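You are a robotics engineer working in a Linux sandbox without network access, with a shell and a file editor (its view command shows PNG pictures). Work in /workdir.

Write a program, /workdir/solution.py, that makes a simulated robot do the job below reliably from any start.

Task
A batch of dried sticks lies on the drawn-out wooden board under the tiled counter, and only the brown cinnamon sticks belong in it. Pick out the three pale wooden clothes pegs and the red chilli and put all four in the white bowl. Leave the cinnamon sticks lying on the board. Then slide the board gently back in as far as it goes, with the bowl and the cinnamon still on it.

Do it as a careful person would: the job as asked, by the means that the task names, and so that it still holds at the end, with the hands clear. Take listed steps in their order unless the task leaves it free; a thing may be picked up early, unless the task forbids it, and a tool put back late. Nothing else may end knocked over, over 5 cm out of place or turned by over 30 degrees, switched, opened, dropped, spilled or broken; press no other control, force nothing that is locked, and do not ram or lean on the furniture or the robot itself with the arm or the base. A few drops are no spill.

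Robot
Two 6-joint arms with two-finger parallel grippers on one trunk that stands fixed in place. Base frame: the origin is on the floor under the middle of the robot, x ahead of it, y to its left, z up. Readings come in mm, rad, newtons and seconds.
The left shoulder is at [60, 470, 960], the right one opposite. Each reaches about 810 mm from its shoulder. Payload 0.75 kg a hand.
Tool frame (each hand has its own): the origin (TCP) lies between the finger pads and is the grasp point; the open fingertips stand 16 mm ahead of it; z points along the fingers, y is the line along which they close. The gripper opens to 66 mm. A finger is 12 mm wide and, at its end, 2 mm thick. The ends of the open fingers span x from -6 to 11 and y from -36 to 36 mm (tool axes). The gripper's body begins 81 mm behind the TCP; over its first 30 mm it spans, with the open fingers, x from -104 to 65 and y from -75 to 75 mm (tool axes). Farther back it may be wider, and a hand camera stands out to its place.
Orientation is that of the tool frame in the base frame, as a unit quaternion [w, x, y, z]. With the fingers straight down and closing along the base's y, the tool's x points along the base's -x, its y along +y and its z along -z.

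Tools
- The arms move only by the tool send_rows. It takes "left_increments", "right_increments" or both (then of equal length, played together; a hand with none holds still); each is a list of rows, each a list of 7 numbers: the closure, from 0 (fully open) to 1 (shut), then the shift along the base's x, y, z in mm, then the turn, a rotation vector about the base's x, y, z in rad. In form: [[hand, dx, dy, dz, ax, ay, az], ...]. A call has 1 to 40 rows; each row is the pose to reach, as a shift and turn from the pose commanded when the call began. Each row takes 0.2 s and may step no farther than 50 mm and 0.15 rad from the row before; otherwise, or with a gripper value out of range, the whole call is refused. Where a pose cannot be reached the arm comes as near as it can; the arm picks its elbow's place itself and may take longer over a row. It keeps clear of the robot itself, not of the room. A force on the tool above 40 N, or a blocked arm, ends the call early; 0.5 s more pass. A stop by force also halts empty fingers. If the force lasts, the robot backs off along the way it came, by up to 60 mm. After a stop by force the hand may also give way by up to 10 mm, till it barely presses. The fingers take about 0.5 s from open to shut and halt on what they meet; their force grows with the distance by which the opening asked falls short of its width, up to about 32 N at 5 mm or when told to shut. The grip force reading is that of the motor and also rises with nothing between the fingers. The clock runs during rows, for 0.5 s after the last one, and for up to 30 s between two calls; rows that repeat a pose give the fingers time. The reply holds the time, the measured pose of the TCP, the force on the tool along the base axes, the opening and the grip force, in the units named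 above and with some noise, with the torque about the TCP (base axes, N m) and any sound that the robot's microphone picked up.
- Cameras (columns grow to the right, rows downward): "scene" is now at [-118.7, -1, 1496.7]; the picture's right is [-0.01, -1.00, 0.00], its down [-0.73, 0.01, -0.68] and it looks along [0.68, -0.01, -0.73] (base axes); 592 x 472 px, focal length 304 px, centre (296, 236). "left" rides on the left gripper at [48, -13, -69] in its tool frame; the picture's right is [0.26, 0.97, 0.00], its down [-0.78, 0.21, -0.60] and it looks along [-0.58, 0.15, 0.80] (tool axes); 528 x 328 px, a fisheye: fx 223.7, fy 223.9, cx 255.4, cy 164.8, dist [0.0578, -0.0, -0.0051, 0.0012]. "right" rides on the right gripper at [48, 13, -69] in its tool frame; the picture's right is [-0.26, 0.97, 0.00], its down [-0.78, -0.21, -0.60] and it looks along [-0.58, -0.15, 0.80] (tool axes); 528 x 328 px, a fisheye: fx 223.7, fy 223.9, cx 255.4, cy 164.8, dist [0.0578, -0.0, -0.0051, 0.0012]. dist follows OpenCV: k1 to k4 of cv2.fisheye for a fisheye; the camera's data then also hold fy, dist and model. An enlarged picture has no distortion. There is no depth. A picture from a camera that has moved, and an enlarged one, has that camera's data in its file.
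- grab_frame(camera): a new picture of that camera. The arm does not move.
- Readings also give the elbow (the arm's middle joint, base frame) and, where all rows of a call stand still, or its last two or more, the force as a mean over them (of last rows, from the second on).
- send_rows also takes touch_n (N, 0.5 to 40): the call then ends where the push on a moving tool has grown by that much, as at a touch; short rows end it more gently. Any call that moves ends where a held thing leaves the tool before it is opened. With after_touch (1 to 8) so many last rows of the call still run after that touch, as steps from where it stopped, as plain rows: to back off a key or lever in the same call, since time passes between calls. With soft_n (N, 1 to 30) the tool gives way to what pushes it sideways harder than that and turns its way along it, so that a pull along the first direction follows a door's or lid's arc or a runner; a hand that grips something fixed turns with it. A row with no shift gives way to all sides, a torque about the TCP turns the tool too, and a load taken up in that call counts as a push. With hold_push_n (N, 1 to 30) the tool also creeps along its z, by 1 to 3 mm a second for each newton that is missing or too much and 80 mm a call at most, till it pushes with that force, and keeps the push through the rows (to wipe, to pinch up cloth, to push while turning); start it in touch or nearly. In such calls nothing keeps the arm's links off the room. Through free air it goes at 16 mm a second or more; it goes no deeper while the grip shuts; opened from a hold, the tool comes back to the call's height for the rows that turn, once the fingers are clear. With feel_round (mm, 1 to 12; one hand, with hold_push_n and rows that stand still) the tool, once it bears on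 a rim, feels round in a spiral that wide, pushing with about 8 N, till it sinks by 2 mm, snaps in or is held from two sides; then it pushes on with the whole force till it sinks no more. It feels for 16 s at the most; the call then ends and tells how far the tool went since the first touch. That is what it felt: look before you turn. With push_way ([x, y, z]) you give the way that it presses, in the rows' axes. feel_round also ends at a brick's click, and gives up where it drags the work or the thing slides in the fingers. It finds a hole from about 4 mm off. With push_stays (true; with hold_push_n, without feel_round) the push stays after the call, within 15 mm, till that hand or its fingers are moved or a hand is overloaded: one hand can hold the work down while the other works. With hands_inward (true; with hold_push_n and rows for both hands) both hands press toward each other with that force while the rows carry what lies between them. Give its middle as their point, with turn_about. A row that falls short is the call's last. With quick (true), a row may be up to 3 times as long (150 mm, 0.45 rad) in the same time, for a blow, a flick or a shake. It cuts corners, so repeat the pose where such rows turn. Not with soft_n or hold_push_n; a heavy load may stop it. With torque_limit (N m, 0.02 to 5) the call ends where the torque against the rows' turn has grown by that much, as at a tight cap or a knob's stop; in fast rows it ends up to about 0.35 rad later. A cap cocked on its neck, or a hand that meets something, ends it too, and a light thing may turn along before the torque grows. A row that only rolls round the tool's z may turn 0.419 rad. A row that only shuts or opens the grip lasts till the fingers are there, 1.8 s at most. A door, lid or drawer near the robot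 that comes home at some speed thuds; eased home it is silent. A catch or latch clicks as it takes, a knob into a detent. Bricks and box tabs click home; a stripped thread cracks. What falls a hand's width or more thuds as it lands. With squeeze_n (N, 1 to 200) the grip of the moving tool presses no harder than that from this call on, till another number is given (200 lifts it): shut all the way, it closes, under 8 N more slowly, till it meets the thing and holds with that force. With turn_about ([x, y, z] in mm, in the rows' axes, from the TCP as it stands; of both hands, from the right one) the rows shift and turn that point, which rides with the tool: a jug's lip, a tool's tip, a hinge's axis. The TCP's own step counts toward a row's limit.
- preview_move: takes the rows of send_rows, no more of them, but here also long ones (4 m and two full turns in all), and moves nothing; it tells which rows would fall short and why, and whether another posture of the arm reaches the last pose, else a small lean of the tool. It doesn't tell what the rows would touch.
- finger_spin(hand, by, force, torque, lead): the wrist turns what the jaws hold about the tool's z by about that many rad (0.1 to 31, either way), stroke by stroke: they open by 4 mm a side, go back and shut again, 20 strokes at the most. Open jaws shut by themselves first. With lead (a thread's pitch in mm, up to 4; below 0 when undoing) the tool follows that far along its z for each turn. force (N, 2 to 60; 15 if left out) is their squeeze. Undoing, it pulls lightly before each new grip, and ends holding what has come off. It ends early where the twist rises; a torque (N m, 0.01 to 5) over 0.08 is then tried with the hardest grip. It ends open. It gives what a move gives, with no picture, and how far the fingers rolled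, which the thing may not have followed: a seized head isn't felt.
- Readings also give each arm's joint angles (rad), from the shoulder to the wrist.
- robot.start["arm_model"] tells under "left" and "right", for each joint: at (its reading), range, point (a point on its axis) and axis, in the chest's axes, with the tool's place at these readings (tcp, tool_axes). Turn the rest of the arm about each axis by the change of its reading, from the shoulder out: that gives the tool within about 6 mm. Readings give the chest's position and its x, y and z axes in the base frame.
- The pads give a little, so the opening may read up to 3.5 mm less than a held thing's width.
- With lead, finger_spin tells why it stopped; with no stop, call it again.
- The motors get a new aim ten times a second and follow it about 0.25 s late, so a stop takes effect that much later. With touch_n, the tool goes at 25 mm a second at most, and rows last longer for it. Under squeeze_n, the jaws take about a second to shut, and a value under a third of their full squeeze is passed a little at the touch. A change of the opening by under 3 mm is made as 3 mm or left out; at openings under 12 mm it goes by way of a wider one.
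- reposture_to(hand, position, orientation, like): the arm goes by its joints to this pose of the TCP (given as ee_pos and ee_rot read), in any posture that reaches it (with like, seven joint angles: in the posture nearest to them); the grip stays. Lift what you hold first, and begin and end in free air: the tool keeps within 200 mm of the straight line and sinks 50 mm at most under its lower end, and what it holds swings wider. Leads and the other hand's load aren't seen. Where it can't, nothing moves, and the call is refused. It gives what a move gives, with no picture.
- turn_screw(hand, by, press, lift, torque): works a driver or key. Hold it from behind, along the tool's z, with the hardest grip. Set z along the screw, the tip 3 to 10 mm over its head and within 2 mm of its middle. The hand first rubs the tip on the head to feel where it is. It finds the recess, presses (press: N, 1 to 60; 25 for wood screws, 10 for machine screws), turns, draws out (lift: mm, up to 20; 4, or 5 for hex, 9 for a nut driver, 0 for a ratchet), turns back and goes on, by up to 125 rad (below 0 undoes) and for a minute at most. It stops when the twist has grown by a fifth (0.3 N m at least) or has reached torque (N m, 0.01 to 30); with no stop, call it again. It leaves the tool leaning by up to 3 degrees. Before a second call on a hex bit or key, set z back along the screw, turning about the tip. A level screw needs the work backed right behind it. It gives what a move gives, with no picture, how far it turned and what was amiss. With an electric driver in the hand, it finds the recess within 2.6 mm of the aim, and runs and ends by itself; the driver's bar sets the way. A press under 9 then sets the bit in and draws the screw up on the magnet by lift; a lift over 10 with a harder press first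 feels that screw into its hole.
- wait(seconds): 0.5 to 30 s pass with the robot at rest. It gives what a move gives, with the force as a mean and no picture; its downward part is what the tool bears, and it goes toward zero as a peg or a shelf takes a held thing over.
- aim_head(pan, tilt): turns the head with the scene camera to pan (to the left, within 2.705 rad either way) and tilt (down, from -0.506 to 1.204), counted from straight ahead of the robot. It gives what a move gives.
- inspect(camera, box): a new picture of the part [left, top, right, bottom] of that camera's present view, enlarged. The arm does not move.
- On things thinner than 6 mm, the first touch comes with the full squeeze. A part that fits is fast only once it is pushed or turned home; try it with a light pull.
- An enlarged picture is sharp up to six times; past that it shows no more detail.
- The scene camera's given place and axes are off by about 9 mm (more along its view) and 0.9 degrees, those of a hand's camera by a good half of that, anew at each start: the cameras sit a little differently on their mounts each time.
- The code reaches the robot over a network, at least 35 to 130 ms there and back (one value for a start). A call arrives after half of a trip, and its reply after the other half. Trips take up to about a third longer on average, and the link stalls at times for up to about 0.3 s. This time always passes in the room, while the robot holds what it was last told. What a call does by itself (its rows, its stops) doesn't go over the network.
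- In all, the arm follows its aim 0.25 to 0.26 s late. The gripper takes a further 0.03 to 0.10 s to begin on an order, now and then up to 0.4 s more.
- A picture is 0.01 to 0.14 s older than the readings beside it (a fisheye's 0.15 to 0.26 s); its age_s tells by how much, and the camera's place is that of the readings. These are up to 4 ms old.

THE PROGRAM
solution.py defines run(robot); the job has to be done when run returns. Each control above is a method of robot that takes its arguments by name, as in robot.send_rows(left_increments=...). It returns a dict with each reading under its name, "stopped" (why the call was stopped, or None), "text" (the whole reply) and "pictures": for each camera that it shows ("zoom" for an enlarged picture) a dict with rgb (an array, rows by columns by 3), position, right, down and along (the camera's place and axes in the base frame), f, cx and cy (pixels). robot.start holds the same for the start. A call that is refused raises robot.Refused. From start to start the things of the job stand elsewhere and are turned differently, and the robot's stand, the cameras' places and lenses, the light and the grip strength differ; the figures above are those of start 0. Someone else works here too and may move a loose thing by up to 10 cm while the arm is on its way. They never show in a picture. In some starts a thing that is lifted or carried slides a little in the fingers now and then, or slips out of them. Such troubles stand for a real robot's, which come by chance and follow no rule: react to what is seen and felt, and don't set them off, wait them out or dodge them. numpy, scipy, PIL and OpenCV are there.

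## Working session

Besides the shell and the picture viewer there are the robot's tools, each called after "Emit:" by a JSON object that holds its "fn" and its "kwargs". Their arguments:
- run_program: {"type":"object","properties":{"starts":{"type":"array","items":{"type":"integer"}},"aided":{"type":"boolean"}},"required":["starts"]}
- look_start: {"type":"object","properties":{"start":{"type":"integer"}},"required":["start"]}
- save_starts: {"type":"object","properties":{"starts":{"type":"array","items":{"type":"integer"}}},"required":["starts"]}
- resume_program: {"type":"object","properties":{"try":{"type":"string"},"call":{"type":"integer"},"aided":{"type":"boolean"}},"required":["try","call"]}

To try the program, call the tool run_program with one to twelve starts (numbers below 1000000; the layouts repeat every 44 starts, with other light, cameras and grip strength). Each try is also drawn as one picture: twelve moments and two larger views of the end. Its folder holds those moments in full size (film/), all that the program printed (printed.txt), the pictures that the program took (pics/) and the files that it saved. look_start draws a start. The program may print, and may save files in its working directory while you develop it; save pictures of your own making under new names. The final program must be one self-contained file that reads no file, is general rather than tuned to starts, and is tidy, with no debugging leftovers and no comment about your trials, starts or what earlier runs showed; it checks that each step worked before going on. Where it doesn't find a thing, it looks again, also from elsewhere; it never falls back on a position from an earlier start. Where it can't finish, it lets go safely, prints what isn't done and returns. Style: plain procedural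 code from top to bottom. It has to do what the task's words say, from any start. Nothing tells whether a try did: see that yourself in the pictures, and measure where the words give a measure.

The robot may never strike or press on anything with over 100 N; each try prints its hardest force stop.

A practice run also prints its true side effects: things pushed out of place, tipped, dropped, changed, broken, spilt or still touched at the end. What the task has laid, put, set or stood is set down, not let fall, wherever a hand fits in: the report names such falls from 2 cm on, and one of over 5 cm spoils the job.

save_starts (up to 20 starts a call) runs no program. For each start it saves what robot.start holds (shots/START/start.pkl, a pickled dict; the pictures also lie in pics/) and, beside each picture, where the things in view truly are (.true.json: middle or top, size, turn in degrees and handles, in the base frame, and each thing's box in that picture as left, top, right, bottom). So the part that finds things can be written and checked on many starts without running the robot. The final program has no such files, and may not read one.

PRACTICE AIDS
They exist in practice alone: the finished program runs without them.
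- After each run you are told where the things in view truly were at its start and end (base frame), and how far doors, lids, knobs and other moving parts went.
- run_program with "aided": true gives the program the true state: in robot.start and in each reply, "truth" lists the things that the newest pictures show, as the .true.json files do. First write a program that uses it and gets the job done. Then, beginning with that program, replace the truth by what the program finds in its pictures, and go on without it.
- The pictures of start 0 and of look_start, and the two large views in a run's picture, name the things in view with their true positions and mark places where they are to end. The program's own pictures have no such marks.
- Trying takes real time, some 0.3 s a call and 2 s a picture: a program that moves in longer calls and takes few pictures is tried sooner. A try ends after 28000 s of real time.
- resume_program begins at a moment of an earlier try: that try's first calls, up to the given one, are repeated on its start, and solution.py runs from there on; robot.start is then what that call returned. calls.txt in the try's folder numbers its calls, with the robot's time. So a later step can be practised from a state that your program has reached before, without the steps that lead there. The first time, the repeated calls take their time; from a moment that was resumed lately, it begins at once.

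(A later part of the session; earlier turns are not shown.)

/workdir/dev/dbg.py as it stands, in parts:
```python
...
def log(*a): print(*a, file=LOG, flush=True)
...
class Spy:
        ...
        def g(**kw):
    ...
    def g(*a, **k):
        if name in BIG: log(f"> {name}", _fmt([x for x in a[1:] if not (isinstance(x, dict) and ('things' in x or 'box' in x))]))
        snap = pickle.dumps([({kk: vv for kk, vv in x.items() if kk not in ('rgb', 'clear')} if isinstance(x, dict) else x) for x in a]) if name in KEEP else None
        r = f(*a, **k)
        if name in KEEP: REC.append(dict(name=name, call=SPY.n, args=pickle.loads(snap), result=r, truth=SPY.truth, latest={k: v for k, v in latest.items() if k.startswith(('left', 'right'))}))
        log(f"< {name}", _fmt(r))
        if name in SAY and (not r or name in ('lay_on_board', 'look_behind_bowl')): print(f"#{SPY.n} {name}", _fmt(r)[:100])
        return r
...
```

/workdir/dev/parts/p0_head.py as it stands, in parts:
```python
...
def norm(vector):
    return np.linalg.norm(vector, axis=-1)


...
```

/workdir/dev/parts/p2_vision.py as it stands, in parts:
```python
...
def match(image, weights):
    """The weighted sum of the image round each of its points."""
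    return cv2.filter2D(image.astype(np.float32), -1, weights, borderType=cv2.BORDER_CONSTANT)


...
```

```bash
cd /workdir; cat > dev/moves.py <<'EOF'
import re,glob,sys,numpy as np
for d in sorted(glob.glob('runs/02[1-9]_*')+glob.glob('runs/03*')):
    try: L=open(d+'/log.txt').read().split('\n')
    except: continue
    last={}; tcp=None; ltcp=None; stage=''; n=0; held=False; touched=False
    for l in L:
        m=re.match(r'   #(\d+) t\d+ (\w) .*-> \[\s*(\S+)\s+(\S+)\s+([\d.]+)\s*\].* op([\d.]+) g([\d.]+)',l)
        if m:
            n=int(m[1]); tcp=np.array([float(m[i]) for i in (3,4,5)]); op=float(m[6])
            if held and op<3: print(d[5:],f'#{n} LOST in',stage,tcp.round()); held=False
            if op>20: held=False
        if l.startswith('< shut') and 3<float(l.split()[-1])<17: held=True
        if l.startswith('> ') and l.split()[1] not in('settle','lower'): stage=l.split()[1]
        if l.startswith(('> lower','> push')): touched=True
        if 'TRUTH' in l:
            cur={}
            for k,x,y,z in re.findall(r'(\w+)\[(-?\d+), (-?\d+), (\d+)\]',l): cur.setdefault(k,[]).append(np.array([x,y,z],float))
            for k in ('bowl','chilli','peg','stick'):
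                if k in cur and k in last and not touched:
                    new=[p for p in cur[k] if min(np.linalg.norm(p-q) for q in last[k])>15 and p[2]<(835 if k=='bowl' else 808)]
                    old=[q for q in last[k] if min(np.linalg.norm(p-q) for p in cur[k])>15 and q[2]<(835 if k=='bowl' else 808)]
                    if new and old: print(d[5:],f'#{n} {k} moved {np.linalg.norm(new[0]-old[0]):.0f} in {stage}; tcp dist {np.linalg.norm(ltcp-old[0]) if ltcp is not None else -1:.0f} -> {np.linalg.norm(tcp-old[0]):.0f}')
            last.update(cur); ltcp=tcp; touched=False
EOF
python3 dev/moves.py
```

```text
021_start49 #187 bowl moved 16 in push_board; tcp dist 221 -> 211
021_start49 #187 stick moved 16 in push_board; tcp dist 340 -> 334
021_start49 #189 bowl moved 24 in push_board; tcp dist 221 -> 206
021_start49 #189 stick moved 23 in push_board; tcp dist 340 -> 330
021_start49 #191 bowl moved 27 in push_board; tcp dist 221 -> 203
021_start49 #191 stick moved 26 in push_board; tcp dist 339 -> 328
021_start49 #193 bowl moved 26 in push_board; tcp dist 220 -> 204
021_start49 #193 stick moved 27 in push_board; tcp dist 337 -> 328
021_start49 #195 bowl moved 25 in push_board; tcp dist 220 -> 205
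021_start49 #195 stick moved 25 in push_board; tcp dist 338 -> 329
021_start49 #197 bowl moved 25 in push_board; tcp dist 220 -> 205
021_start49 #197 stick moved 25 in push_board; tcp dist 338 -> 330
021_start49 #199 bowl moved 27 in push_board; tcp dist 221 -> 205
021_start49 #199 stick moved 26 in push_board; tcp dist 339 -> 330
021_start49 #201 bowl moved 24 in push_board; tcp dist 221 -> 207
021_start49 #201 stick moved 25 in push_board; tcp dist 340 -> 332
021_start51 #220 bowl moved 24 in push_board; tcp dist 169 -> 169
021_start51 #220 stick moved 24 in push_board; tcp dist 353 -> 342
021_start51 #222 bowl moved 25 in push_board; tcp dist 169 -> 169
021_start51 #222 stick moved 25 in push_board; tcp dist 353 -> 342
021_start51 #224 bowl moved 30 in push_board; tcp dist 169 -> 169
021_start51 #224 stick moved 30 in push_board; tcp dist 353 -> 340
021_start51 #226 bowl moved 23 in push_board; tcp dist 169 -> 170
021_start51 #226 stick moved 23 in push_board; tcp dist 353 -> 343
021_start51 #228 bowl moved 25 in push_board; tcp dist 169 -> 170
021_start51 #228 stick moved 26 in push_board; tcp dist 353 -> 342
021_start51 #230 bowl moved 25 in push_board; tcp dist 169 -> 170
021_start51 #230 stick moved 25 in push_board; tcp dist 354 -> 343
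021_start51 #232 bowl moved 27 in push_board; tcp dist 169 -> 170
021_start51 #232 stick moved 27 in push_board; tcp dist 354 -> 344
021_start51 #234 bowl moved 20 in push_board; tcp dist 170 -> 171
021_start51 #234 stick moved 20 in push_board; tcp dist 356 -> 347
021_start53 #231 bowl moved 19 in push_board; tcp dist 149 -> 151
021_start53 #231 stick moved 18 in push_board; tcp dist 422 -> 411
021_start53 #233 bowl moved 27 in push_board; tcp dist 151 -> 153
021_start53 #233 stick moved 27 in push_board; tcp dist 423 -> 406
021_start53 #235 bowl moved 25 in push_board; tcp dist 151 -> 151
021_start53 #235 stick moved 27 in push_board; tcp dist 423 -> 406
021_start53 #237 bowl moved 25 in push_board; tcp dist 149 -> 152
021_start53 #237 stick moved 24 in push_board; tcp dist 423 -> 407
021_start53 #239 bowl moved 27 in push_board; tcp dist 150 -> 152
021_start53 #239 stick moved 27 in push_board; tcp dist 423 -> 406
021_start53 #241 bowl moved 24 in push_board; tcp dist 150 -> 152
021_start53 #241 stick moved 24 in push_board; tcp dist 423 -> 408
021_start53 #243 bowl moved 27 in push_board; tcp dist 150 -> 153
021_start53 #243 stick moved 28 in push_board; tcp dist 424 -> 407
021_start53 #245 bowl moved 25 in push_board; tcp dist 151 -> 152
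021_start53 #245 stick moved 24 in push_board; tcp dist 425 -> 409
021_start53 #247 bowl moved 23 in push_board; tcp dist 150 -> 151
021_start53 #247 stick moved 23 in push_board; tcp dist 425 -> 410
021_start53 #249 bowl moved 26 in push_board; tcp dist 151 -> 153
021_start53 #249 stick moved 27 in push_board; tcp dist 425 -> 409
021_start53 #251 bowl moved 28 in push_board; tcp dist 151 -> 149
021_start53 #251 stick moved 28 in push_board; tcp dist 426 -> 408
021_start53 #253 bowl moved 16 in push_board; tcp dist 148 -> 146
021_start53 #253 stick moved 16 in push_board; tcp dist 426 -> 415
021_start65 #38 peg moved 81 in close_in; tcp dist 122 -> 73
021_start65 #240 bowl moved 18 in push_board; tcp dist 154 -> 152
021_start65 #240 stick moved 18 in push_board; tcp dist 407 -> 395
021_start65 #242 bowl moved 24 in push_board; tcp dist 154 -> 151
021_start65 #242 stick moved 25 in push_board; tcp dist 407 -> 391
021_start65 #244 bowl moved 27 in push_board; tcp dist 154 -> 150
021_start65 #244 stick moved 26 in push_board; tcp dist 407 -> 390
021_start65 #246 bowl moved 26 in push_board; tcp dist 153 -> 150
021_start65 #246 stick moved 26 in push_board; tcp dist 407 -> 389
021_start65 #248 bowl moved 25 in push_board; tcp dist 153 -> 151
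021_start65 #248 stick moved 24 in push_board; tcp dist 406 -> 390
021_start65 #250 bowl moved 25 in push_board; tcp dist 153 -> 150
021_start65 #250 stick moved 27 in push_board; tcp dist 406 -> 389
021_start65 #252 bowl moved 25 in push_board; tcp dist 153 -> 150
021_start65 #252 stick moved 25 in push_board; tcp dist 406 -> 390
021_start65 #254 bowl moved 21 in push_board; tcp dist 153 -> 151
021_start65 #254 stick moved 22 in push_board; tcp dist 406 -> 392
021_start65 #256 bowl moved 27 in push_board; tcp dist 153 -> 148
021_start65 #256 stick moved 27 in push_board; tcp dist 407 -> 389
021_start65 #258 bowl moved 28 in push_board; tcp dist 151 -> 147
021_start65 #258 stick moved 28 in push_board; tcp dist 406 -> 387
021_start65 #260 bowl moved 16 in push_board; tcp dist 150 -> 146
021_start65 #260 stick moved 16 in push_board; tcp dist 405 -> 393
021_start67 #255 bowl moved 16 in push_board; tcp dist 165 -> 164
021_start67 #255 stick moved 17 in push_board; tcp dist 385 -> 380
021_start67 #257 bowl moved 25 in push_board; tcp dist 164 -> 162
021_start67 #257 stick moved 25 in push_board; tcp dist 385 -> 377
021_start67 #259 bowl moved 27 in push_board; tcp dist 164 -> 162
021_start67 #259 stick moved 26 in push_board; tcp dist 383 -> 376
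021_start67 #261 bowl moved 25 in push_board; tcp dist 164 -> 163
021_start67 #261 stick moved 25 in push_board; tcp dist 384 -> 377
021_start67 #263 bowl moved 27 in push_board; tcp dist 164 -> 163
021_start67 #263 stick moved 28 in push_board; tcp dist 384 -> 377
021_start67 #265 bowl moved 23 in push_board; tcp dist 164 -> 163
021_start67 #265 stick moved 23 in push_board; tcp dist 384 -> 377
021_start67 #267 bowl moved 25 in push_board; tcp dist 164 -> 163
021_start67 #267 stick moved 25 in push_board; tcp dist 384 -> 377
021_start67 #269 bowl moved 28 in push_board; tcp dist 165 -> 160
021_start67 #269 stick moved 28 in push_board; tcp dist 385 -> 375
021_start67 #271 bowl moved 27 in push_board; tcp dist 162 -> 160
021_start67 #271 stick moved 27 in push_board; tcp dist 383 -> 375
021_start67 #273 bowl moved 27 in push_board; tcp dist 162 -> 157
021_start67 #273 stick moved 27 in push_board; tcp dist 383 -> 373
021_start67 #275 bowl moved 22 in push_board; tcp dist 159 -> 157
021_start67 #275 stick moved 23 in push_board; tcp dist 381 -> 374
021_start67 #277 bowl moved 21 in push_board; tcp dist 158 -> 155
021_start67 #277 stick moved 20 in push_board; tcp dist 380 -> 373
021_start73 #169 bowl moved 16 in push_board; tcp dist 201 -> 191
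021_start73 #169 stick moved 16 in push_board; tcp dist 352 -> 347
021_start73 #171 bowl moved 27 in push_board; tcp dist 201 -> 185
021_start73 #171 stick moved 27 in push_board; tcp dist 353 -> 343
021_start73 #173 bowl moved 24 in push_board; tcp dist 201 -> 186
021_start73 #173 stick moved 24 in push_board; tcp dist 353 -> 344
021_start73 #175 bowl moved 26 in push_board; tcp dist 201 -> 185
021_start73 #175 stick moved 26 in push_board; tcp dist 352 -> 344
021_start73 #177 bowl moved 25 in push_board; tcp dist 202 -> 187
021_start73 #177 stick moved 25 in push_board; tcp dist 352 -> 344
021_start73 #179 bowl moved 25 in push_board; tcp dist 202 -> 186
021_start73 #179 stick moved 25 in push_board; tcp dist 353 -> 344
021_start73 #181 bowl moved 23 in push_board; tcp dist 202 -> 188
021_start73 #181 stick moved 23 in push_board; tcp dist 353 -> 346
021_start73 #183 bowl moved 24 in push_board; tcp dist 203 -> 189
021_start73 #183 stick moved 24 in push_board; tcp dist 354 -> 348
021_start73 #185 bowl moved 22 in push_board; tcp dist 204 -> 191
021_start73 #185 stick moved 22 in push_board; tcp dist 357 -> 350
021_start75 #304 bowl moved 23 in push_board; tcp dist 205 -> 187
021_start75 #304 stick moved 24 in push_board; tcp dist 344 -> 331
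021_start75 #306 bowl moved 27 in push_board; tcp dist 205 -> 185
021_start75 #306 stick moved 27 in push_board; tcp dist 344 -> 328
021_start75 #308 bowl moved 26 in push_board; tcp dist 205 -> 185
021_start75 #308 stick moved 25 in push_board; tcp dist 343 -> 328
021_start75 #310 bowl moved 24 in push_board; tcp dist 204 -> 186
021_start75 #310 stick moved 24 in push_board; tcp dist 342 -> 329
021_start75 #312 bowl moved 24 in push_board; tcp dist 204 -> 186
021_start75 #312 stick moved 24 in push_board; tcp dist 342 -> 329
021_start75 #314 bowl moved 25 in push_board; tcp dist 204 -> 186
021_start75 #314 stick moved 25 in push_board; tcp dist 342 -> 329
021_start75 #316 bowl moved 23 in push_board; tcp dist 205 -> 187
021_start75 #316 stick moved 23 in push_board; tcp dist 343 -> 331
021_start75 #318 bowl moved 23 in push_board; tcp dist 204 -> 186
021_start75 #318 stick moved 23 in push_board; tcp dist 343 -> 330
021_start77 #154 bowl moved 23 in push_board; tcp dist 139 -> 130
021_start77 #154 stick moved 23 in push_board; tcp dist 290 -> 282
021_start77 #156 bowl moved 27 in push_board; tcp dist 139 -> 130
021_start77 #156 stick moved 27 in push_board; tcp dist 289 -> 281
021_start77 #158 bowl moved 24 in push_board; tcp dist 140 -> 133
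021_start77 #158 stick moved 24 in push_board; tcp dist 289 -> 282
021_start77 #160 bowl moved 25 in push_board; tcp dist 141 -> 133
021_start77 #160 stick moved 25 in push_board; tcp dist 290 -> 283
021_start77 #162 bowl moved 23 in push_board; tcp dist 141 -> 135
021_start77 #162 stick moved 23 in push_board; tcp dist 291 -> 286
021_start77 #164 bowl moved 24 in push_board; tcp dist 143 -> 134
021_start77 #164 stick moved 25 in push_board; tcp dist 293 -> 286
021_start77 #166 bowl moved 27 in push_board; tcp dist 143 -> 133
021_start77 #166 stick moved 27 in push_board; tcp dist 293 -> 284
021_start77 #168 bowl moved 24 in push_board; tcp dist 142 -> 134
021_start77 #168 stick moved 23 in push_board; tcp dist 293 -> 285
021_start77 #170 bowl moved 25 in push_board; tcp dist 142 -> 132
021_start77 #170 stick moved 26 in push_board; tcp dist 294 -> 284
021_start77 #172 bowl moved 27 in push_board; tcp dist 140 -> 132
021_start77 #172 stick moved 27 in push_board; tcp dist 292 -> 284
021_start77 #174 bowl moved 16 in push_board; tcp dist 141 -> 133
021_start77 #174 stick moved 16 in push_board; tcp dist 292 -> 285
021_start82 #198 bowl moved 18 in push_board; tcp dist 165 -> 163
021_start82 #198 stick moved 18 in push_board; tcp dist 320 -> 316
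021_start82 #200 bowl moved 26 in push_board; tcp dist 164 -> 162
021_start82 #200 stick moved 25 in push_board; tcp dist 320 -> 314
021_start82 #202 bowl moved 25 in push_board; tcp dist 165 -> 161
021_start82 #202 stick moved 25 in push_board; tcp dist 319 -> 313
021_start82 #204 bowl moved 25 in push_board; tcp dist 164 -> 162
021_start82 #204 stick moved 25 in push_board; tcp dist 318 -> 313
021_start82 #206 bowl moved 25 in push_board; tcp dist 164 -> 163
021_start82 #206 stick moved 25 in push_board; tcp dist 318 -> 314
021_start82 #208 bowl moved 23 in push_board; tcp dist 165 -> 165
021_start82 #208 stick moved 23 in push_board; tcp dist 319 -> 316
021_start82 #210 bowl moved 26 in push_board; tcp dist 166 -> 165
021_start82 #210 stick moved 27 in push_board; tcp dist 320 -> 316
021_start82 #212 bowl moved 18 in push_board; tcp dist 166 -> 164
021_start82 #212 stick moved 18 in push_board; tcp dist 321 -> 317
021_start83 #194 bowl moved 25 in push_board; tcp dist 161 -> 159
021_start83 #194 stick moved 25 in push_board; tcp dist 439 -> 422
021_start83 #196 bowl moved 25 in push_board; tcp dist 161 -> 158
021_start83 #196 stick moved 25 in push_board; tcp dist 439 -> 421
021_start83 #198 bowl moved 25 in push_board; tcp dist 160 -> 158
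021_start83 #198 stick moved 26 in push_board; tcp dist 439 -> 421
021_start83 #200 bowl moved 25 in push_board; tcp dist 160 -> 158
021_start83 #200 stick moved 25 in push_board; tcp dist 439 -> 422
021_start83 #202 bowl moved 25 in push_board; tcp dist 160 -> 158
021_start83 #202 stick moved 25 in push_board; tcp dist 438 -> 421
021_start83 #204 bowl moved 24 in push_board; tcp dist 160 -> 159
021_start83 #204 stick moved 25 in push_board; tcp dist 439 -> 422
021_start83 #206 bowl moved 25 in push_board; tcp dist 160 -> 159
021_start83 #206 stick moved 25 in push_board; tcp dist 440 -> 423
021_start83 #208 bowl moved 24 in push_board; tcp dist 160 -> 159
021_start83 #208 stick moved 24 in push_board; tcp dist 439 -> 423
021_start83 #210 bowl moved 27 in push_board; tcp dist 161 -> 159
021_start83 #210 stick moved 27 in push_board; tcp dist 440 -> 421
021_start83 #212 bowl moved 24 in push_board; tcp dist 161 -> 158
021_start83 #212 stick moved 25 in push_board; tcp dist 440 -> 423
021_start83 #214 bowl moved 31 in push_board; tcp dist 159 -> 155
021_start83 #214 stick moved 31 in push_board; tcp dist 441 -> 418
021_start86 #41 peg moved 66 in close_in; tcp dist 126 -> 73
021_start86 #43 peg moved 31 in close_in; tcp dist 88 -> 64
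021_start86 #233 bowl moved 19 in push_board; tcp dist 196 -> 180
021_start86 #233 stick moved 19 in push_board; tcp dist 275 -> 267
021_start86 #235 bowl moved 25 in push_board; tcp dist 196 -> 176
021_start86 #235 stick moved 25 in push_board; tcp dist 275 -> 263
021_start86 #237 bowl moved 28 in push_board; tcp dist 196 -> 174
021_start86 #237 stick moved 27 in push_board; tcp dist 275 -> 263
021_start86 #239 bowl moved 25 in push_board; tcp dist 197 -> 176
021_start86 #239 stick moved 25 in push_board; tcp dist 275 -> 264
021_start86 #241 bowl moved 25 in push_board; tcp dist 197 -> 177
021_start86 #241 stick moved 24 in push_board; tcp dist 275 -> 266
021_start86 #243 bowl moved 25 in push_board; tcp dist 198 -> 177
021_start86 #243 stick moved 26 in push_board; tcp dist 276 -> 266
021_start86 #245 bowl moved 24 in push_board; tcp dist 198 -> 178
021_start86 #245 stick moved 24 in push_board; tcp dist 276 -> 266
021_start88 #205 bowl moved 24 in push_board; tcp dist 164 -> 163
021_start88 #205 stick moved 25 in push_board; tcp dist 414 -> 399
021_start88 #207 bowl moved 29 in push_board; tcp dist 164 -> 162
021_start88 #207 stick moved 28 in push_board; tcp dist 415 -> 396
021_start88 #209 bowl moved 25 in push_board; tcp dist 162 -> 161
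021_start88 #209 stick moved 25 in push_board; tcp dist 414 -> 398
021_start88 #211 bowl moved 28 in push_board; tcp dist 162 -> 161
021_start88 #211 stick moved 28 in push_board; tcp dist 414 -> 396
021_start88 #213 bowl moved 25 in push_board; tcp dist 161 -> 160
021_start88 #213 stick moved 24 in push_board; tcp dist 414 -> 398
021_start88 #215 bowl moved 24 in push_board; tcp dist 162 -> 160
021_start88 #215 stick moved 24 in push_board; tcp dist 414 -> 398
021_start88 #217 bowl moved 27 in push_board; tcp dist 161 -> 157
< truncated lines 227-721 >
...25 in push_board; tcp dist 311 -> 303
026_start69 #195 bowl moved 23 in push_board; tcp dist 153 -> 146
026_start69 #195 stick moved 24 in push_board; tcp dist 311 -> 304
026_start69 #197 bowl moved 25 in push_board; tcp dist 154 -> 144
026_start69 #197 stick moved 24 in push_board; tcp dist 311 -> 302
026_start69 #199 bowl moved 27 in push_board; tcp dist 151 -> 140
026_start69 #199 stick moved 28 in push_board; tcp dist 309 -> 299
026_start69 #201 bowl moved 27 in push_board; tcp dist 149 -> 139
026_start69 #201 stick moved 25 in push_board; tcp dist 307 -> 298
026_start69 #203 bowl moved 23 in push_board; tcp dist 148 -> 142
026_start69 #203 stick moved 24 in push_board; tcp dist 306 -> 300
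026_start69 #205 bowl moved 20 in push_board; tcp dist 149 -> 144
026_start69 #205 stick moved 20 in push_board; tcp dist 307 -> 302
026_start70 #198 bowl moved 23 in push_board; tcp dist 179 -> 171
026_start70 #198 stick moved 23 in push_board; tcp dist 332 -> 323
026_start70 #200 bowl moved 27 in push_board; tcp dist 179 -> 170
026_start70 #200 stick moved 27 in push_board; tcp dist 332 -> 321
026_start70 #202 bowl moved 27 in push_board; tcp dist 179 -> 168
026_start70 #202 stick moved 27 in push_board; tcp dist 332 -> 320
026_start70 #204 bowl moved 26 in push_board; tcp dist 177 -> 168
026_start70 #204 stick moved 26 in push_board; tcp dist 331 -> 320
026_start70 #206 bowl moved 26 in push_board; tcp dist 178 -> 169
026_start70 #206 stick moved 26 in push_board; tcp dist 331 -> 321
026_start70 #208 bowl moved 23 in push_board; tcp dist 177 -> 169
026_start70 #208 stick moved 24 in push_board; tcp dist 331 -> 321
026_start70 #210 bowl moved 24 in push_board; tcp dist 178 -> 170
026_start70 #210 stick moved 23 in push_board; tcp dist 331 -> 321
026_start70 #212 bowl moved 25 in push_board; tcp dist 178 -> 166
026_start70 #212 stick moved 25 in push_board; tcp dist 331 -> 319
026_start70 #214 bowl moved 28 in push_board; tcp dist 174 -> 165
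026_start70 #214 stick moved 28 in push_board; tcp dist 328 -> 317
026_start70 #216 bowl moved 27 in push_board; tcp dist 174 -> 165
026_start70 #216 stick moved 27 in push_board; tcp dist 328 -> 317
026_start71 #162 bowl moved 20 in push_board; tcp dist 188 -> 173
026_start71 #162 stick moved 20 in push_board; tcp dist 335 -> 323
026_start71 #164 bowl moved 25 in push_board; tcp dist 187 -> 169
026_start71 #164 stick moved 24 in push_board; tcp dist 334 -> 319
026_start71 #166 bowl moved 25 in push_board; tcp dist 188 -> 168
026_start71 #166 stick moved 27 in push_board; tcp dist 333 -> 318
026_start71 #168 bowl moved 28 in push_board; tcp dist 187 -> 166
026_start71 #168 stick moved 28 in push_board; tcp dist 333 -> 316
026_start71 #170 bowl moved 26 in push_board; tcp dist 186 -> 167
026_start71 #170 stick moved 25 in push_board; tcp dist 332 -> 317
026_start71 #172 bowl moved 25 in push_board; tcp dist 187 -> 167
026_start71 #172 stick moved 25 in push_board; tcp dist 332 -> 317
026_start71 #174 bowl moved 25 in push_board; tcp dist 186 -> 167
026_start71 #174 stick moved 25 in push_board; tcp dist 332 -> 317
026_start71 #176 bowl moved 25 in push_board; tcp dist 186 -> 168
026_start71 #176 stick moved 25 in push_board; tcp dist 332 -> 317
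026_start71 #178 bowl moved 18 in push_board; tcp dist 187 -> 173
026_start71 #178 stick moved 18 in push_board; tcp dist 331 -> 321
026_start72 #201 bowl moved 18 in push_board; tcp dist 159 -> 156
026_start72 #201 stick moved 18 in push_board; tcp dist 362 -> 351
026_start72 #203 bowl moved 27 in push_board; tcp dist 158 -> 153
026_start72 #203 stick moved 27 in push_board; tcp dist 363 -> 345
026_start72 #205 bowl moved 24 in push_board; tcp dist 157 -> 153
026_start72 #205 stick moved 24 in push_board; tcp dist 362 -> 347
026_start72 #207 bowl moved 27 in push_board; tcp dist 158 -> 153
026_start72 #207 stick moved 25 in push_board; tcp dist 362 -> 346
026_start72 #209 bowl moved 24 in push_board; tcp dist 158 -> 155
026_start72 #209 stick moved 25 in push_board; tcp dist 361 -> 348
026_start72 #211 bowl moved 23 in push_board; tcp dist 160 -> 155
026_start72 #211 stick moved 23 in push_board; tcp dist 363 -> 349
026_start72 #213 bowl moved 25 in push_board; tcp dist 159 -> 157
026_start72 #213 stick moved 25 in push_board; tcp dist 363 -> 348
026_start72 #215 bowl moved 23 in push_board; tcp dist 161 -> 158
026_start72 #215 stick moved 21 in push_board; tcp dist 364 -> 351
026_start74 #66 peg moved 75 in close_in; tcp dist 120 -> 73
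026_start74 #179 bowl moved 19 in push_board; tcp dist 164 -> 151
026_start74 #179 stick moved 20 in push_board; tcp dist 372 -> 359
026_start74 #181 bowl moved 26 in push_board; tcp dist 163 -> 146
026_start74 #181 stick moved 25 in push_board; tcp dist 372 -> 354
026_start74 #183 bowl moved 27 in push_board; tcp dist 163 -> 146
026_start74 #183 stick moved 28 in push_board; tcp dist 371 -> 353
026_start74 #185 bowl moved 25 in push_board; tcp dist 163 -> 146
026_start74 #185 stick moved 25 in push_board; tcp dist 370 -> 353
026_start74 #187 bowl moved 25 in push_board; tcp dist 163 -> 147
026_start74 #187 stick moved 25 in push_board; tcp dist 370 -> 353
026_start74 #189 bowl moved 24 in push_board; tcp dist 162 -> 147
026_start74 #189 stick moved 24 in push_board; tcp dist 370 -> 354
026_start74 #191 bowl moved 23 in push_board; tcp dist 162 -> 147
026_start74 #191 stick moved 24 in push_board; tcp dist 370 -> 355
026_start74 #193 bowl moved 24 in push_board; tcp dist 163 -> 147
026_start74 #193 stick moved 24 in push_board; tcp dist 370 -> 355
026_start74 #195 bowl moved 29 in push_board; tcp dist 162 -> 141
026_start74 #195 stick moved 28 in push_board; tcp dist 371 -> 350
026_start74 #197 bowl moved 24 in push_board; tcp dist 159 -> 142
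026_start74 #197 stick moved 24 in push_board; tcp dist 369 -> 351
026_start78 #171 bowl moved 25 in push_board; tcp dist 121 -> 104
026_start78 #171 stick moved 25 in push_board; tcp dist 267 -> 255
026_start78 #173 bowl moved 25 in push_board; tcp dist 122 -> 104
026_start78 #173 stick moved 25 in push_board; tcp dist 267 -> 254
026_start78 #175 bowl moved 26 in push_board; tcp dist 122 -> 104
026_start78 #175 stick moved 26 in push_board; tcp dist 266 -> 253
026_start78 #177 bowl moved 25 in push_board; tcp dist 122 -> 106
026_start78 #177 stick moved 25 in push_board; tcp dist 266 -> 255
026_start78 #179 bowl moved 24 in push_board; tcp dist 122 -> 105
026_start78 #179 stick moved 24 in push_board; tcp dist 266 -> 254
026_start78 #181 bowl moved 28 in push_board; tcp dist 122 -> 103
026_start78 #181 stick moved 28 in push_board; tcp dist 265 -> 253
026_start78 #183 bowl moved 24 in push_board; tcp dist 123 -> 106
026_start78 #183 stick moved 24 in push_board; tcp dist 266 -> 254
026_start78 #185 bowl moved 28 in push_board; tcp dist 122 -> 102
026_start78 #185 stick moved 28 in push_board; tcp dist 266 -> 252
026_start78 #187 bowl moved 26 in push_board; tcp dist 122 -> 101
026_start78 #187 stick moved 26 in push_board; tcp dist 265 -> 252
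026_start78 #189 bowl moved 21 in push_board; tcp dist 120 -> 101
026_start78 #189 stick moved 21 in push_board; tcp dist 264 -> 251
026_start79 #213 bowl moved 26 in push_board; tcp dist 156 -> 152
026_start79 #213 stick moved 25 in push_board; tcp dist 405 -> 389
026_start79 #215 bowl moved 24 in push_board; tcp dist 156 -> 152
026_start79 #215 stick moved 24 in push_board; tcp dist 404 -> 388
026_start79 #217 bowl moved 28 in push_board; tcp dist 155 -> 151
026_start79 #217 stick moved 28 in push_board; tcp dist 403 -> 386
026_start79 #219 bowl moved 26 in push_board; tcp dist 154 -> 150
026_start79 #219 stick moved 25 in push_board; tcp dist 403 -> 387
026_start79 #221 bowl moved 25 in push_board; tcp dist 154 -> 151
026_start79 #221 stick moved 24 in push_board; tcp dist 403 -> 387
026_start79 #223 bowl moved 25 in push_board; tcp dist 154 -> 150
026_start79 #223 stick moved 25 in push_board; tcp dist 402 -> 388
026_start79 #225 bowl moved 25 in push_board; tcp dist 155 -> 151
026_start79 #225 stick moved 25 in push_board; tcp dist 403 -> 387
026_start79 #227 bowl moved 25 in push_board; tcp dist 155 -> 150
026_start79 #227 stick moved 24 in push_board; tcp dist 403 -> 387
026_start79 #229 bowl moved 21 in push_board; tcp dist 153 -> 146
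026_start79 #229 stick moved 21 in push_board; tcp dist 402 -> 388
026_start80 #196 bowl moved 17 in push_board; tcp dist 161 -> 159
026_start80 #196 stick moved 17 in push_board; tcp dist 394 -> 384
026_start80 #198 bowl moved 25 in push_board; tcp dist 161 -> 157
026_start80 #198 stick moved 24 in push_board; tcp dist 394 -> 379
026_start80 #200 bowl moved 28 in push_board; tcp dist 159 -> 156
026_start80 #200 stick moved 28 in push_board; tcp dist 393 -> 377
026_start80 #202 bowl moved 27 in push_board; tcp dist 160 -> 156
026_start80 #202 stick moved 25 in push_board; tcp dist 393 -> 377
026_start80 #204 bowl moved 23 in push_board; tcp dist 159 -> 156
026_start80 #204 stick moved 23 in push_board; tcp dist 392 -> 379
026_start80 #206 bowl moved 27 in push_board; tcp dist 159 -> 155
026_start80 #206 stick moved 27 in push_board; tcp dist 392 -> 376
026_start80 #208 bowl moved 24 in push_board; tcp dist 158 -> 155
026_start80 #208 stick moved 25 in push_board; tcp dist 392 -> 377
026_start80 #210 bowl moved 28 in push_board; tcp dist 158 -> 151
026_start80 #210 stick moved 27 in push_board; tcp dist 392 -> 375
026_start80 #212 bowl moved 21 in push_board; tcp dist 155 -> 150
026_start80 #212 stick moved 21 in push_board; tcp dist 391 -> 378
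026_start81 #177 bowl moved 18 in push_board; tcp dist 171 -> 156
026_start81 #177 stick moved 18 in push_board; tcp dist 353 -> 342
026_start81 #179 bowl moved 23 in push_board; tcp dist 171 -> 152
026_start81 #179 stick moved 23 in push_board; tcp dist 354 -> 338
026_start81 #181 bowl moved 23 in push_board; tcp dist 170 -> 152
026_start81 #181 stick moved 24 in push_board; tcp dist 353 -> 338
026_start81 #183 bowl moved 28 in push_board; tcp dist 170 -> 149
026_start81 #183 stick moved 27 in push_board; tcp dist 353 -> 335
026_start81 #185 bowl moved 28 in push_board; tcp dist 170 -> 148
026_start81 #185 stick moved 28 in push_board; tcp dist 352 -> 334
026_start81 #187 bowl moved 28 in push_board; tcp dist 171 -> 149
026_start81 #187 stick moved 27 in push_board; tcp dist 352 -> 334
026_start81 #189 bowl moved 28 in push_board; tcp dist 170 -> 148
026_start81 #189 stick moved 28 in push_board; tcp dist 351 -> 334
026_start81 #191 bowl moved 26 in push_board; tcp dist 171 -> 151
026_start81 #191 stick moved 25 in push_board; tcp dist 352 -> 335
026_start81 #193 stick moved 16 in push_board; tcp dist 352 -> 342
026_start84 #189 bowl moved 24 in push_board; tcp dist 147 -> 142
026_start84 #189 stick moved 24 in push_board; tcp dist 390 -> 375
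026_start84 #191 bowl moved 25 in push_board; tcp dist 148 -> 142
026_start84 #191 stick moved 25 in push_board; tcp dist 390 -> 373
026_start84 #193 bowl moved 25 in push_board; tcp dist 148 -> 142
026_start84 #193 stick moved 24 in push_board; tcp dist 390 -> 373
026_start84 #195 bowl moved 24 in push_board; tcp dist 148 -> 142
026_start84 #195 stick moved 25 in push_board; tcp dist 389 -> 373
026_start84 #197 bowl moved 24 in push_board; tcp dist 147 -> 142
026_start84 #197 stick moved 23 in push_board; tcp dist 389 -> 374
026_start84 #199 bowl moved 24 in push_board; tcp dist 147 -> 142
026_start84 #199 stick moved 25 in push_board; tcp dist 388 -> 372
026_start84 #201 bowl moved 24 in push_board; tcp dist 147 -> 142
026_start84 #201 stick moved 23 in push_board; tcp dist 389 -> 373
026_start84 #203 bowl moved 27 in push_board; tcp dist 147 -> 138
026_start84 #203 stick moved 28 in push_board; tcp dist 388 -> 368
026_start84 #205 bowl moved 24 in push_board; tcp dist 144 -> 137
026_start84 #205 stick moved 23 in push_board; tcp dist 387 -> 370
026_start85 #11 chilli moved 69 in close_in; tcp dist 93 -> 56
026_start85 #177 bowl moved 25 in push_board; tcp dist 168 -> 160
026_start85 #177 stick moved 24 in push_board; tcp dist 358 -> 346
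026_start85 #179 bowl moved 28 in push_board; tcp dist 168 -> 158
026_start85 #179 stick moved 28 in push_board; tcp dist 357 -> 342
026_start85 #181 bowl moved 25 in push_board; tcp dist 167 -> 159
026_start85 #181 stick moved 25 in push_board; tcp dist 355 -> 344
026_start85 #183 bowl moved 24 in push_board; tcp dist 167 -> 160
026_start85 #183 stick moved 24 in push_board; tcp dist 356 -> 345
026_start85 #185 bowl moved 26 in push_board; tcp dist 167 -> 160
026_start85 #185 stick moved 27 in push_board; tcp dist 356 -> 344
026_start85 #187 bowl moved 25 in push_board; tcp dist 167 -> 159
026_start85 #187 stick moved 24 in push_board; tcp dist 356 -> 345
026_start85 #189 bowl moved 25 in push_board; tcp dist 168 -> 160
026_start85 #189 stick moved 25 in push_board; tcp dist 356 -> 344
026_start85 #191 bowl moved 25 in push_board; tcp dist 167 -> 160
026_start85 #191 stick moved 25 in push_board; tcp dist 356 -> 345
026_start85 #193 bowl moved 28 in push_board; tcp dist 167 -> 153
026_start85 #193 stick moved 27 in push_board; tcp dist 356 -> 340
026_start85 #195 bowl moved 26 in push_board; tcp dist 162 -> 153
026_start85 #195 stick moved 25 in push_board; tcp dist 353 -> 341
026_start85 #197 stick moved 16 in push_board; tcp dist 353 -> 345
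026_start87 #12 chilli moved 31 in close_in; tcp dist 89 -> 52
026_start87 #163 bowl moved 16 in push_board; tcp dist 148 -> 146
026_start87 #163 stick moved 16 in push_board; tcp dist 290 -> 285
026_start87 #165 bowl moved 27 in push_board; tcp dist 149 -> 146
026_start87 #165 stick moved 27 in push_board; tcp dist 291 -> 283
026_start87 #167 bowl moved 26 in push_board; tcp dist 149 -> 146
026_start87 #167 stick moved 26 in push_board; tcp dist 291 -> 282
026_start87 #169 bowl moved 26 in push_board; tcp dist 148 -> 145
026_start87 #169 stick moved 26 in push_board; tcp dist 290 -> 282
026_start87 #171 bowl moved 25 in push_board; tcp dist 149 -> 146
026_start87 #171 stick moved 25 in push_board; tcp dist 290 -> 283
026_start87 #173 bowl moved 25 in push_board; tcp dist 149 -> 146
026_start87 #173 stick moved 25 in push_board; tcp dist 291 -> 283
026_start87 #175 bowl moved 26 in push_board; tcp dist 149 -> 146
026_start87 #175 stick moved 26 in push_board; tcp dist 291 -> 283
026_start87 #177 bowl moved 24 in push_board; tcp dist 149 -> 146
026_start87 #177 stick moved 24 in push_board; tcp dist 290 -> 283
026_start87 #179 bowl moved 26 in push_board; tcp dist 149 -> 146
026_start87 #179 stick moved 26 in push_board; tcp dist 290 -> 283
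026_start87 #181 bowl moved 23 in push_board; tcp dist 150 -> 147
026_start87 #181 stick moved 23 in push_board; tcp dist 292 -> 285
026_start87 #183 bowl moved 28 in push_board; tcp dist 150 -> 144
026_start87 #183 stick moved 28 in push_board; tcp dist 292 -> 282
026_start87 #185 bowl moved 25 in push_board; tcp dist 147 -> 143
026_start87 #185 stick moved 25 in push_board; tcp dist 291 -> 282
```

```bash
cd /workdir/dev; wc -l parts/*; cat parts/p0_head.py; cat parts/p1_arm.py
```

```text
   72 parts/p0_head.py
  157 parts/p1_arm.py
  328 parts/p2_vision.py
  262 parts/p3_plan.py
  416 parts/p4_job.py
 1235 total
"""Put the clothes pegs and the chilli in the bowl, then slide the board in.

Lengths are in mm and angles in rad. Places are in the robot's base frame.
"""
import cv2
import numpy as np
from scipy.optimize import minimize
from scipy.spatial.transform import Rotation

UP = np.array([0.0, 0.0, 1.0])

# The robot.
SHOULDER = {"left": np.array([60.0, 470.0, 960.0]), "right": np.array([60.0, -470.0, 960.0])}
UPPER_ARM, FOREARM, HAND = 305.9, 300.1, 200.0
LOWEST_UPPER_ARM = 1.419    # from the vertical
FINGERTIP = 16.0            # ahead of the TCP
FULL_OPENING = 66.0

# The furniture: a board with straight sides and a half-elliptic nose, under a counter.
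BOARD_TOP, BOARD_THICKNESS = 800.0, 28.0
BOARD_HALF_WIDTH, BOARD_NOSE = 314.0, 262.0
RAIL_BOTTOM, COUNTER_TOP = 831.0, 892.0
BOARD_HOME = 144.0          # about this much of the board stands out when it is at its stop

# The things. The bowl's outside is given as (radius, height) from its foot to its rim.
BOWL_PROFILE = np.array([(34.0, 800.0), (54.0, 816.0), (66.0, 838.0), (74.0, 861.0)])
RIM_RADIUS, RIM_HEIGHT = BOWL_PROFILE[-1]
LENGTH = {"peg": 90.0, "chilli": 68.0, "cinnamon": 80.0}
THICKNESS = 12.0
WANTED = {"peg": 3, "chilli": 1}
SURE_FIT = {"peg": 0.5, "chilli": 0.32, "cinnamon": 0.45}
FAINT = 0.55                                # share of that fit at which a thing may still be there
SQUEEZE = {"peg": 20.0, "chilli": 6.0}      # N
PILE = (8.0, 20.0, 30.0, 34.0)              # over the bowl's foot, with none to three things in it
LEEWAY = 46.0                               # how far from its place the bowl may end

# The hand's ways.
CLEAR_HEIGHT = RIM_HEIGHT + 45.0            # fingertips pass over everything on the board
FAR_HEIGHT, NEAR_HEIGHT = 105.0, 30.0       # over a pose, where the hand's camera looks
STRAIGHT_LIFT = 35.0                        # before a lifted thing moves sideways
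RELEASE_OPENING, HOOK_OPENING = 24.0, 48.0
HOOK_RADIUS, HOOK_DEPTH = 61.0, 18.0        # where a fingertip meets the inside of the bowl, below its rim
PUSH_RUN_UP = 60.0

latest = {}     # the robot's newest readings
closure = {}    # what each gripper was last told


def unit(angle):
    """The level unit vector(s) at this angle from the base's x."""
    angle = np.asarray(angle, float)
    return np.stack([np.cos(angle), np.sin(angle), np.zeros_like(angle)], -1)


def level(vector):
    """The vector(s) without their upward part."""
    return vector * np.array([1.0, 1.0, 0.0])


def norm(vector):
    return np.linalg.norm(vector, axis=-1)


def bearing(vector):
    return np.arctan2(vector[..., 1], vector[..., 0])


def grid(*axes):
    """Every combination of the given values, as one flat array for each axis."""
    return [a.ravel() for a in np.meshgrid(*[np.asarray(a, float) for a in axes], indexing="ij")]


# ---------------------------------------------------------------- the arms

def attitude(heading, pitch, roll=0.0):
    """Fingers down, then pitched toward the heading and rolled to the left of it."""
    angles = np.stack(np.broadcast_arrays(heading, roll, np.pi - pitch), -1)
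    return Rotation.from_euler("ZXY", angles).as_matrix()


def solve_joints(hand, position, rotation):
    """Joint angles for the pose(s), and the slack (about in mm) before the nearest limit of the arm."""
    wrist = position - HAND * rotation[..., 2] - SHOULDER[hand]
    span, waist = norm(wrist), bearing(wrist)
    slope = np.arctan2(norm(level(wrist)), wrist[..., 2])
    upper = slope - np.arccos(np.minimum((UPPER_ARM ** 2 + span ** 2 - FOREARM ** 2) / (2 * UPPER_ARM * span), 1.0))
    fore = slope + np.arccos(np.minimum((FOREARM ** 2 + span ** 2 - UPPER_ARM ** 2) / (2 * FOREARM * span), 1.0))
    turn = np.swapaxes(Rotation.from_euler("ZY", np.stack([waist, fore], -1)).as_matrix(), -1, -2) @ rotation
    twist = np.arctan2(turn[..., 1, 2], turn[..., 0, 2])
    bend = np.arccos(np.clip(turn[..., 2, 2], -1.0, 1.0))
    spin = np.arctan2(turn[..., 2, 1], -turn[..., 2, 0])
    slack = np.min([UPPER_ARM + FOREARM - 4.0 - span, 250.0 * (LOWEST_UPPER_ARM - upper), 100.0 * (bend - 0.2),
                    100.0 * (2.2 - bend), 60.0 * (2.0 - np.abs(twist)), 60.0 * (3.0 - np.abs(spin))], 0)
    return np.stack([waist, upper, fore, twist, bend, spin], -1), slack


def forward(hand, joints):
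    """The TCP's positions and rotations for an array of joint angles."""
    upper = Rotation.from_euler("ZY", joints[:, [0, 1]])
    fore = Rotation.from_euler("ZY", joints[:, [0, 2]])
    tool = fore * Rotation.from_euler("ZYZ", joints[:, 3:])
    return SHOULDER[hand] + UPPER_ARM * upper.apply(UP) + FOREARM * fore.apply(UP) + HAND * tool.apply(UP), tool.as_matrix()


def gripper_points(opening):
    """Points on the two fingers, and on the body with its cameras, in the tool frame."""
    behind, x, y, side = grid(np.arange(0, 92, 7), (-1, 0, 1), (0, 1), (-1, 1))
    fingers = np.stack([x * np.minimum(6 + 0.42 * behind, 30),
                        side * (opening / 2 + y * np.minimum(2 + 0.45 * behind, 25)), FINGERTIP - behind], -1)
    rail = grid((-30, 30), np.linspace(-75, 75, 7), (-81, -111))
    cameras = grid((-104, -70, 45, 65), (-25, 0, 25), (-75, -111))
    return fingers, np.vstack([np.stack(rail, -1), np.stack(cameras, -1)])


def carried(points, position, rotation):
    """Tool frame points as they lie at the pose(s)."""
    return position[..., None, :] + points @ np.swapaxes(rotation, -1, -2)


def pose(hand):
    w, x, y, z = latest[f"{hand}_ee_rot"]
    return np.array(latest[f"{hand}_ee_pos"], float), Rotation.from_quat([x, y, z, w]).as_matrix()


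def turn_between(start, end):
    """The rotation vector(s) that take one attitude to the other."""
    return Rotation.from_matrix(end @ np.swapaxes(start, -1, -2)).as_rotvec()


def send(robot, hand, steps, **options):
    """Play shifts and turns with the hand's present closure. Tells whether they ran to their end."""
    rows = [[closure[hand], *map(float, step)] for step in steps]
    latest.update(robot.send_rows(**{f"{hand}_increments": rows}, **options))
    return latest["stopped"] is None


def follow(robot, hand, positions, rotations):
    """Go through these poses, a row each, and come to rest."""
    position, rotation = pose(hand)
    positions, rotations = np.vstack([positions, positions[-1:]]), np.vstack([rotations, rotations[-1:]])
    for first in range(0, len(positions), 22):
        part = slice(first, first + 22)
        if not send(robot, hand, np.hstack([positions[part] - position, turn_between(rotation, rotations[part])])):
            return False
        position, rotation = positions[part][-1], rotations[part][-1]
    return True


def glide(robot, hand, position, rotation, step=15.0):
    """Move in a straight line, by at most `step` a row."""
    start, facing = pose(hand)
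    turn = turn_between(facing, rotation)
    count = int(np.ceil(max(norm(position - start) / step, norm(turn) / 0.08, 1.0)))
    shares = np.arange(1, count + 1)[:, None] / count
    return follow(robot, hand, start + shares * (position - start), Rotation.from_rotvec(shares * turn).as_matrix() @ facing)


def swing(robot, hand, position, rotation, step=30.0):
    """Move joint by joint, which keeps within the arm's limits, and never dip on the way."""
    start, facing = pose(hand)
    shares = np.linspace(0.0, 1.0, 400)[:, None]
    joints = (1 - shares) * solve_joints(hand, start, facing)[0] + shares * solve_joints(hand, position, rotation)[0]
    positions, rotations = forward(hand, joints)
    positions[:, 2] = np.maximum(positions[:, 2], np.linspace(start[2], position[2], 400))
    effort = np.cumsum(np.maximum(norm(np.diff(positions, axis=0)) / step, norm(turn_between(rotations[:-1], rotations[1:])) / 0.1))
    rows = 1 + np.searchsorted(effort, np.linspace(0.0, effort[-1], int(effort[-1]) + 2)[1:])
    return follow(robot, hand, positions[rows], rotations[rows])


def settle(robot, hand, position, rotation, tolerance=3.0):
    """Correct what the soft joints leave short of the pose. Tells whether the hand got near it."""
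    for _ in range(6):
        now, facing = pose(hand)
        if norm(position - now) < tolerance and norm(turn_between(facing, rotation)) < 0.05:
            break
        if not glide(robot, hand, position, rotation):
            return False
    return norm(position - pose(hand)[0]) < tolerance + 10.0


def open_to(robot, hand, opening):
    closure[hand] = float(np.clip(1.0 - opening / FULL_OPENING, 0.0, 1.0))
    send(robot, hand, np.zeros((3, 6)))


def shut(robot, hand, force):
    """Close the fingers with this force. Gives the opening at which they stop."""
    closure[hand] = 1.0
    send(robot, hand, np.zeros((7, 6)), squeeze_n=force)
    return latest[f"{hand}_opening"]


def lower(robot, hand, position, rotation):
    """Sink in short steps to the position, or till the hand bears lightly on something. Gives the height that is left."""
    pressed = 0.0
    for _ in range(30):
        height, load = pose(hand)[0][2], latest[f"{hand}_wrist_force"][2]
        if height < position[2] + 1.0 or (pressed > 6.0 and load > 10.0):
            break
        drop = min(max(0.4 * (height - position[2]), 4.0), 12.0)
        if not glide(robot, hand, level(position) + (height - drop) * UP, rotation, step=6.0):
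            break
        sunk = height - pose(hand)[0][2]
        pressed = pressed + drop - sunk if load > 3.0 and sunk < 0.3 * drop else 0.0
    if pressed > 6.0:
        send(robot, hand, [[0.0, 0.0, pressed, 0.0, 0.0, 0.0]])
    return pose(hand)[0][2] - position[2]


def rise(robot, hand, height):
    """Bring the fingertips up to this height, and a little back toward the shoulder. Tells whether they got there."""
    for _ in range(6):
        position, rotation = pose(hand)
        climb = height - (position + FINGERTIP * rotation[:, 2])[2]
        if climb < 10.0:
            return True
        back = level(SHOULDER[hand] - position)
        glide(robot, hand, position + (climb + 18.0) * (UP + 0.2 * back / norm(back)), rotation)
    return False


def park(robot, hand):
    """Take the hand up and out of the head camera's view of the board."""
    place = SHOULDER[hand] + np.array([190.0, -30.0 * np.sign(SHOULDER[hand][1]), 150.0])
    for _ in range(5):
        if norm(pose(hand)[0] - place) > 40.0 and rise(robot, hand, CLEAR_HEIGHT):
            swing(robot, hand, place, attitude(0.0, 0.0), step=40.0)
```

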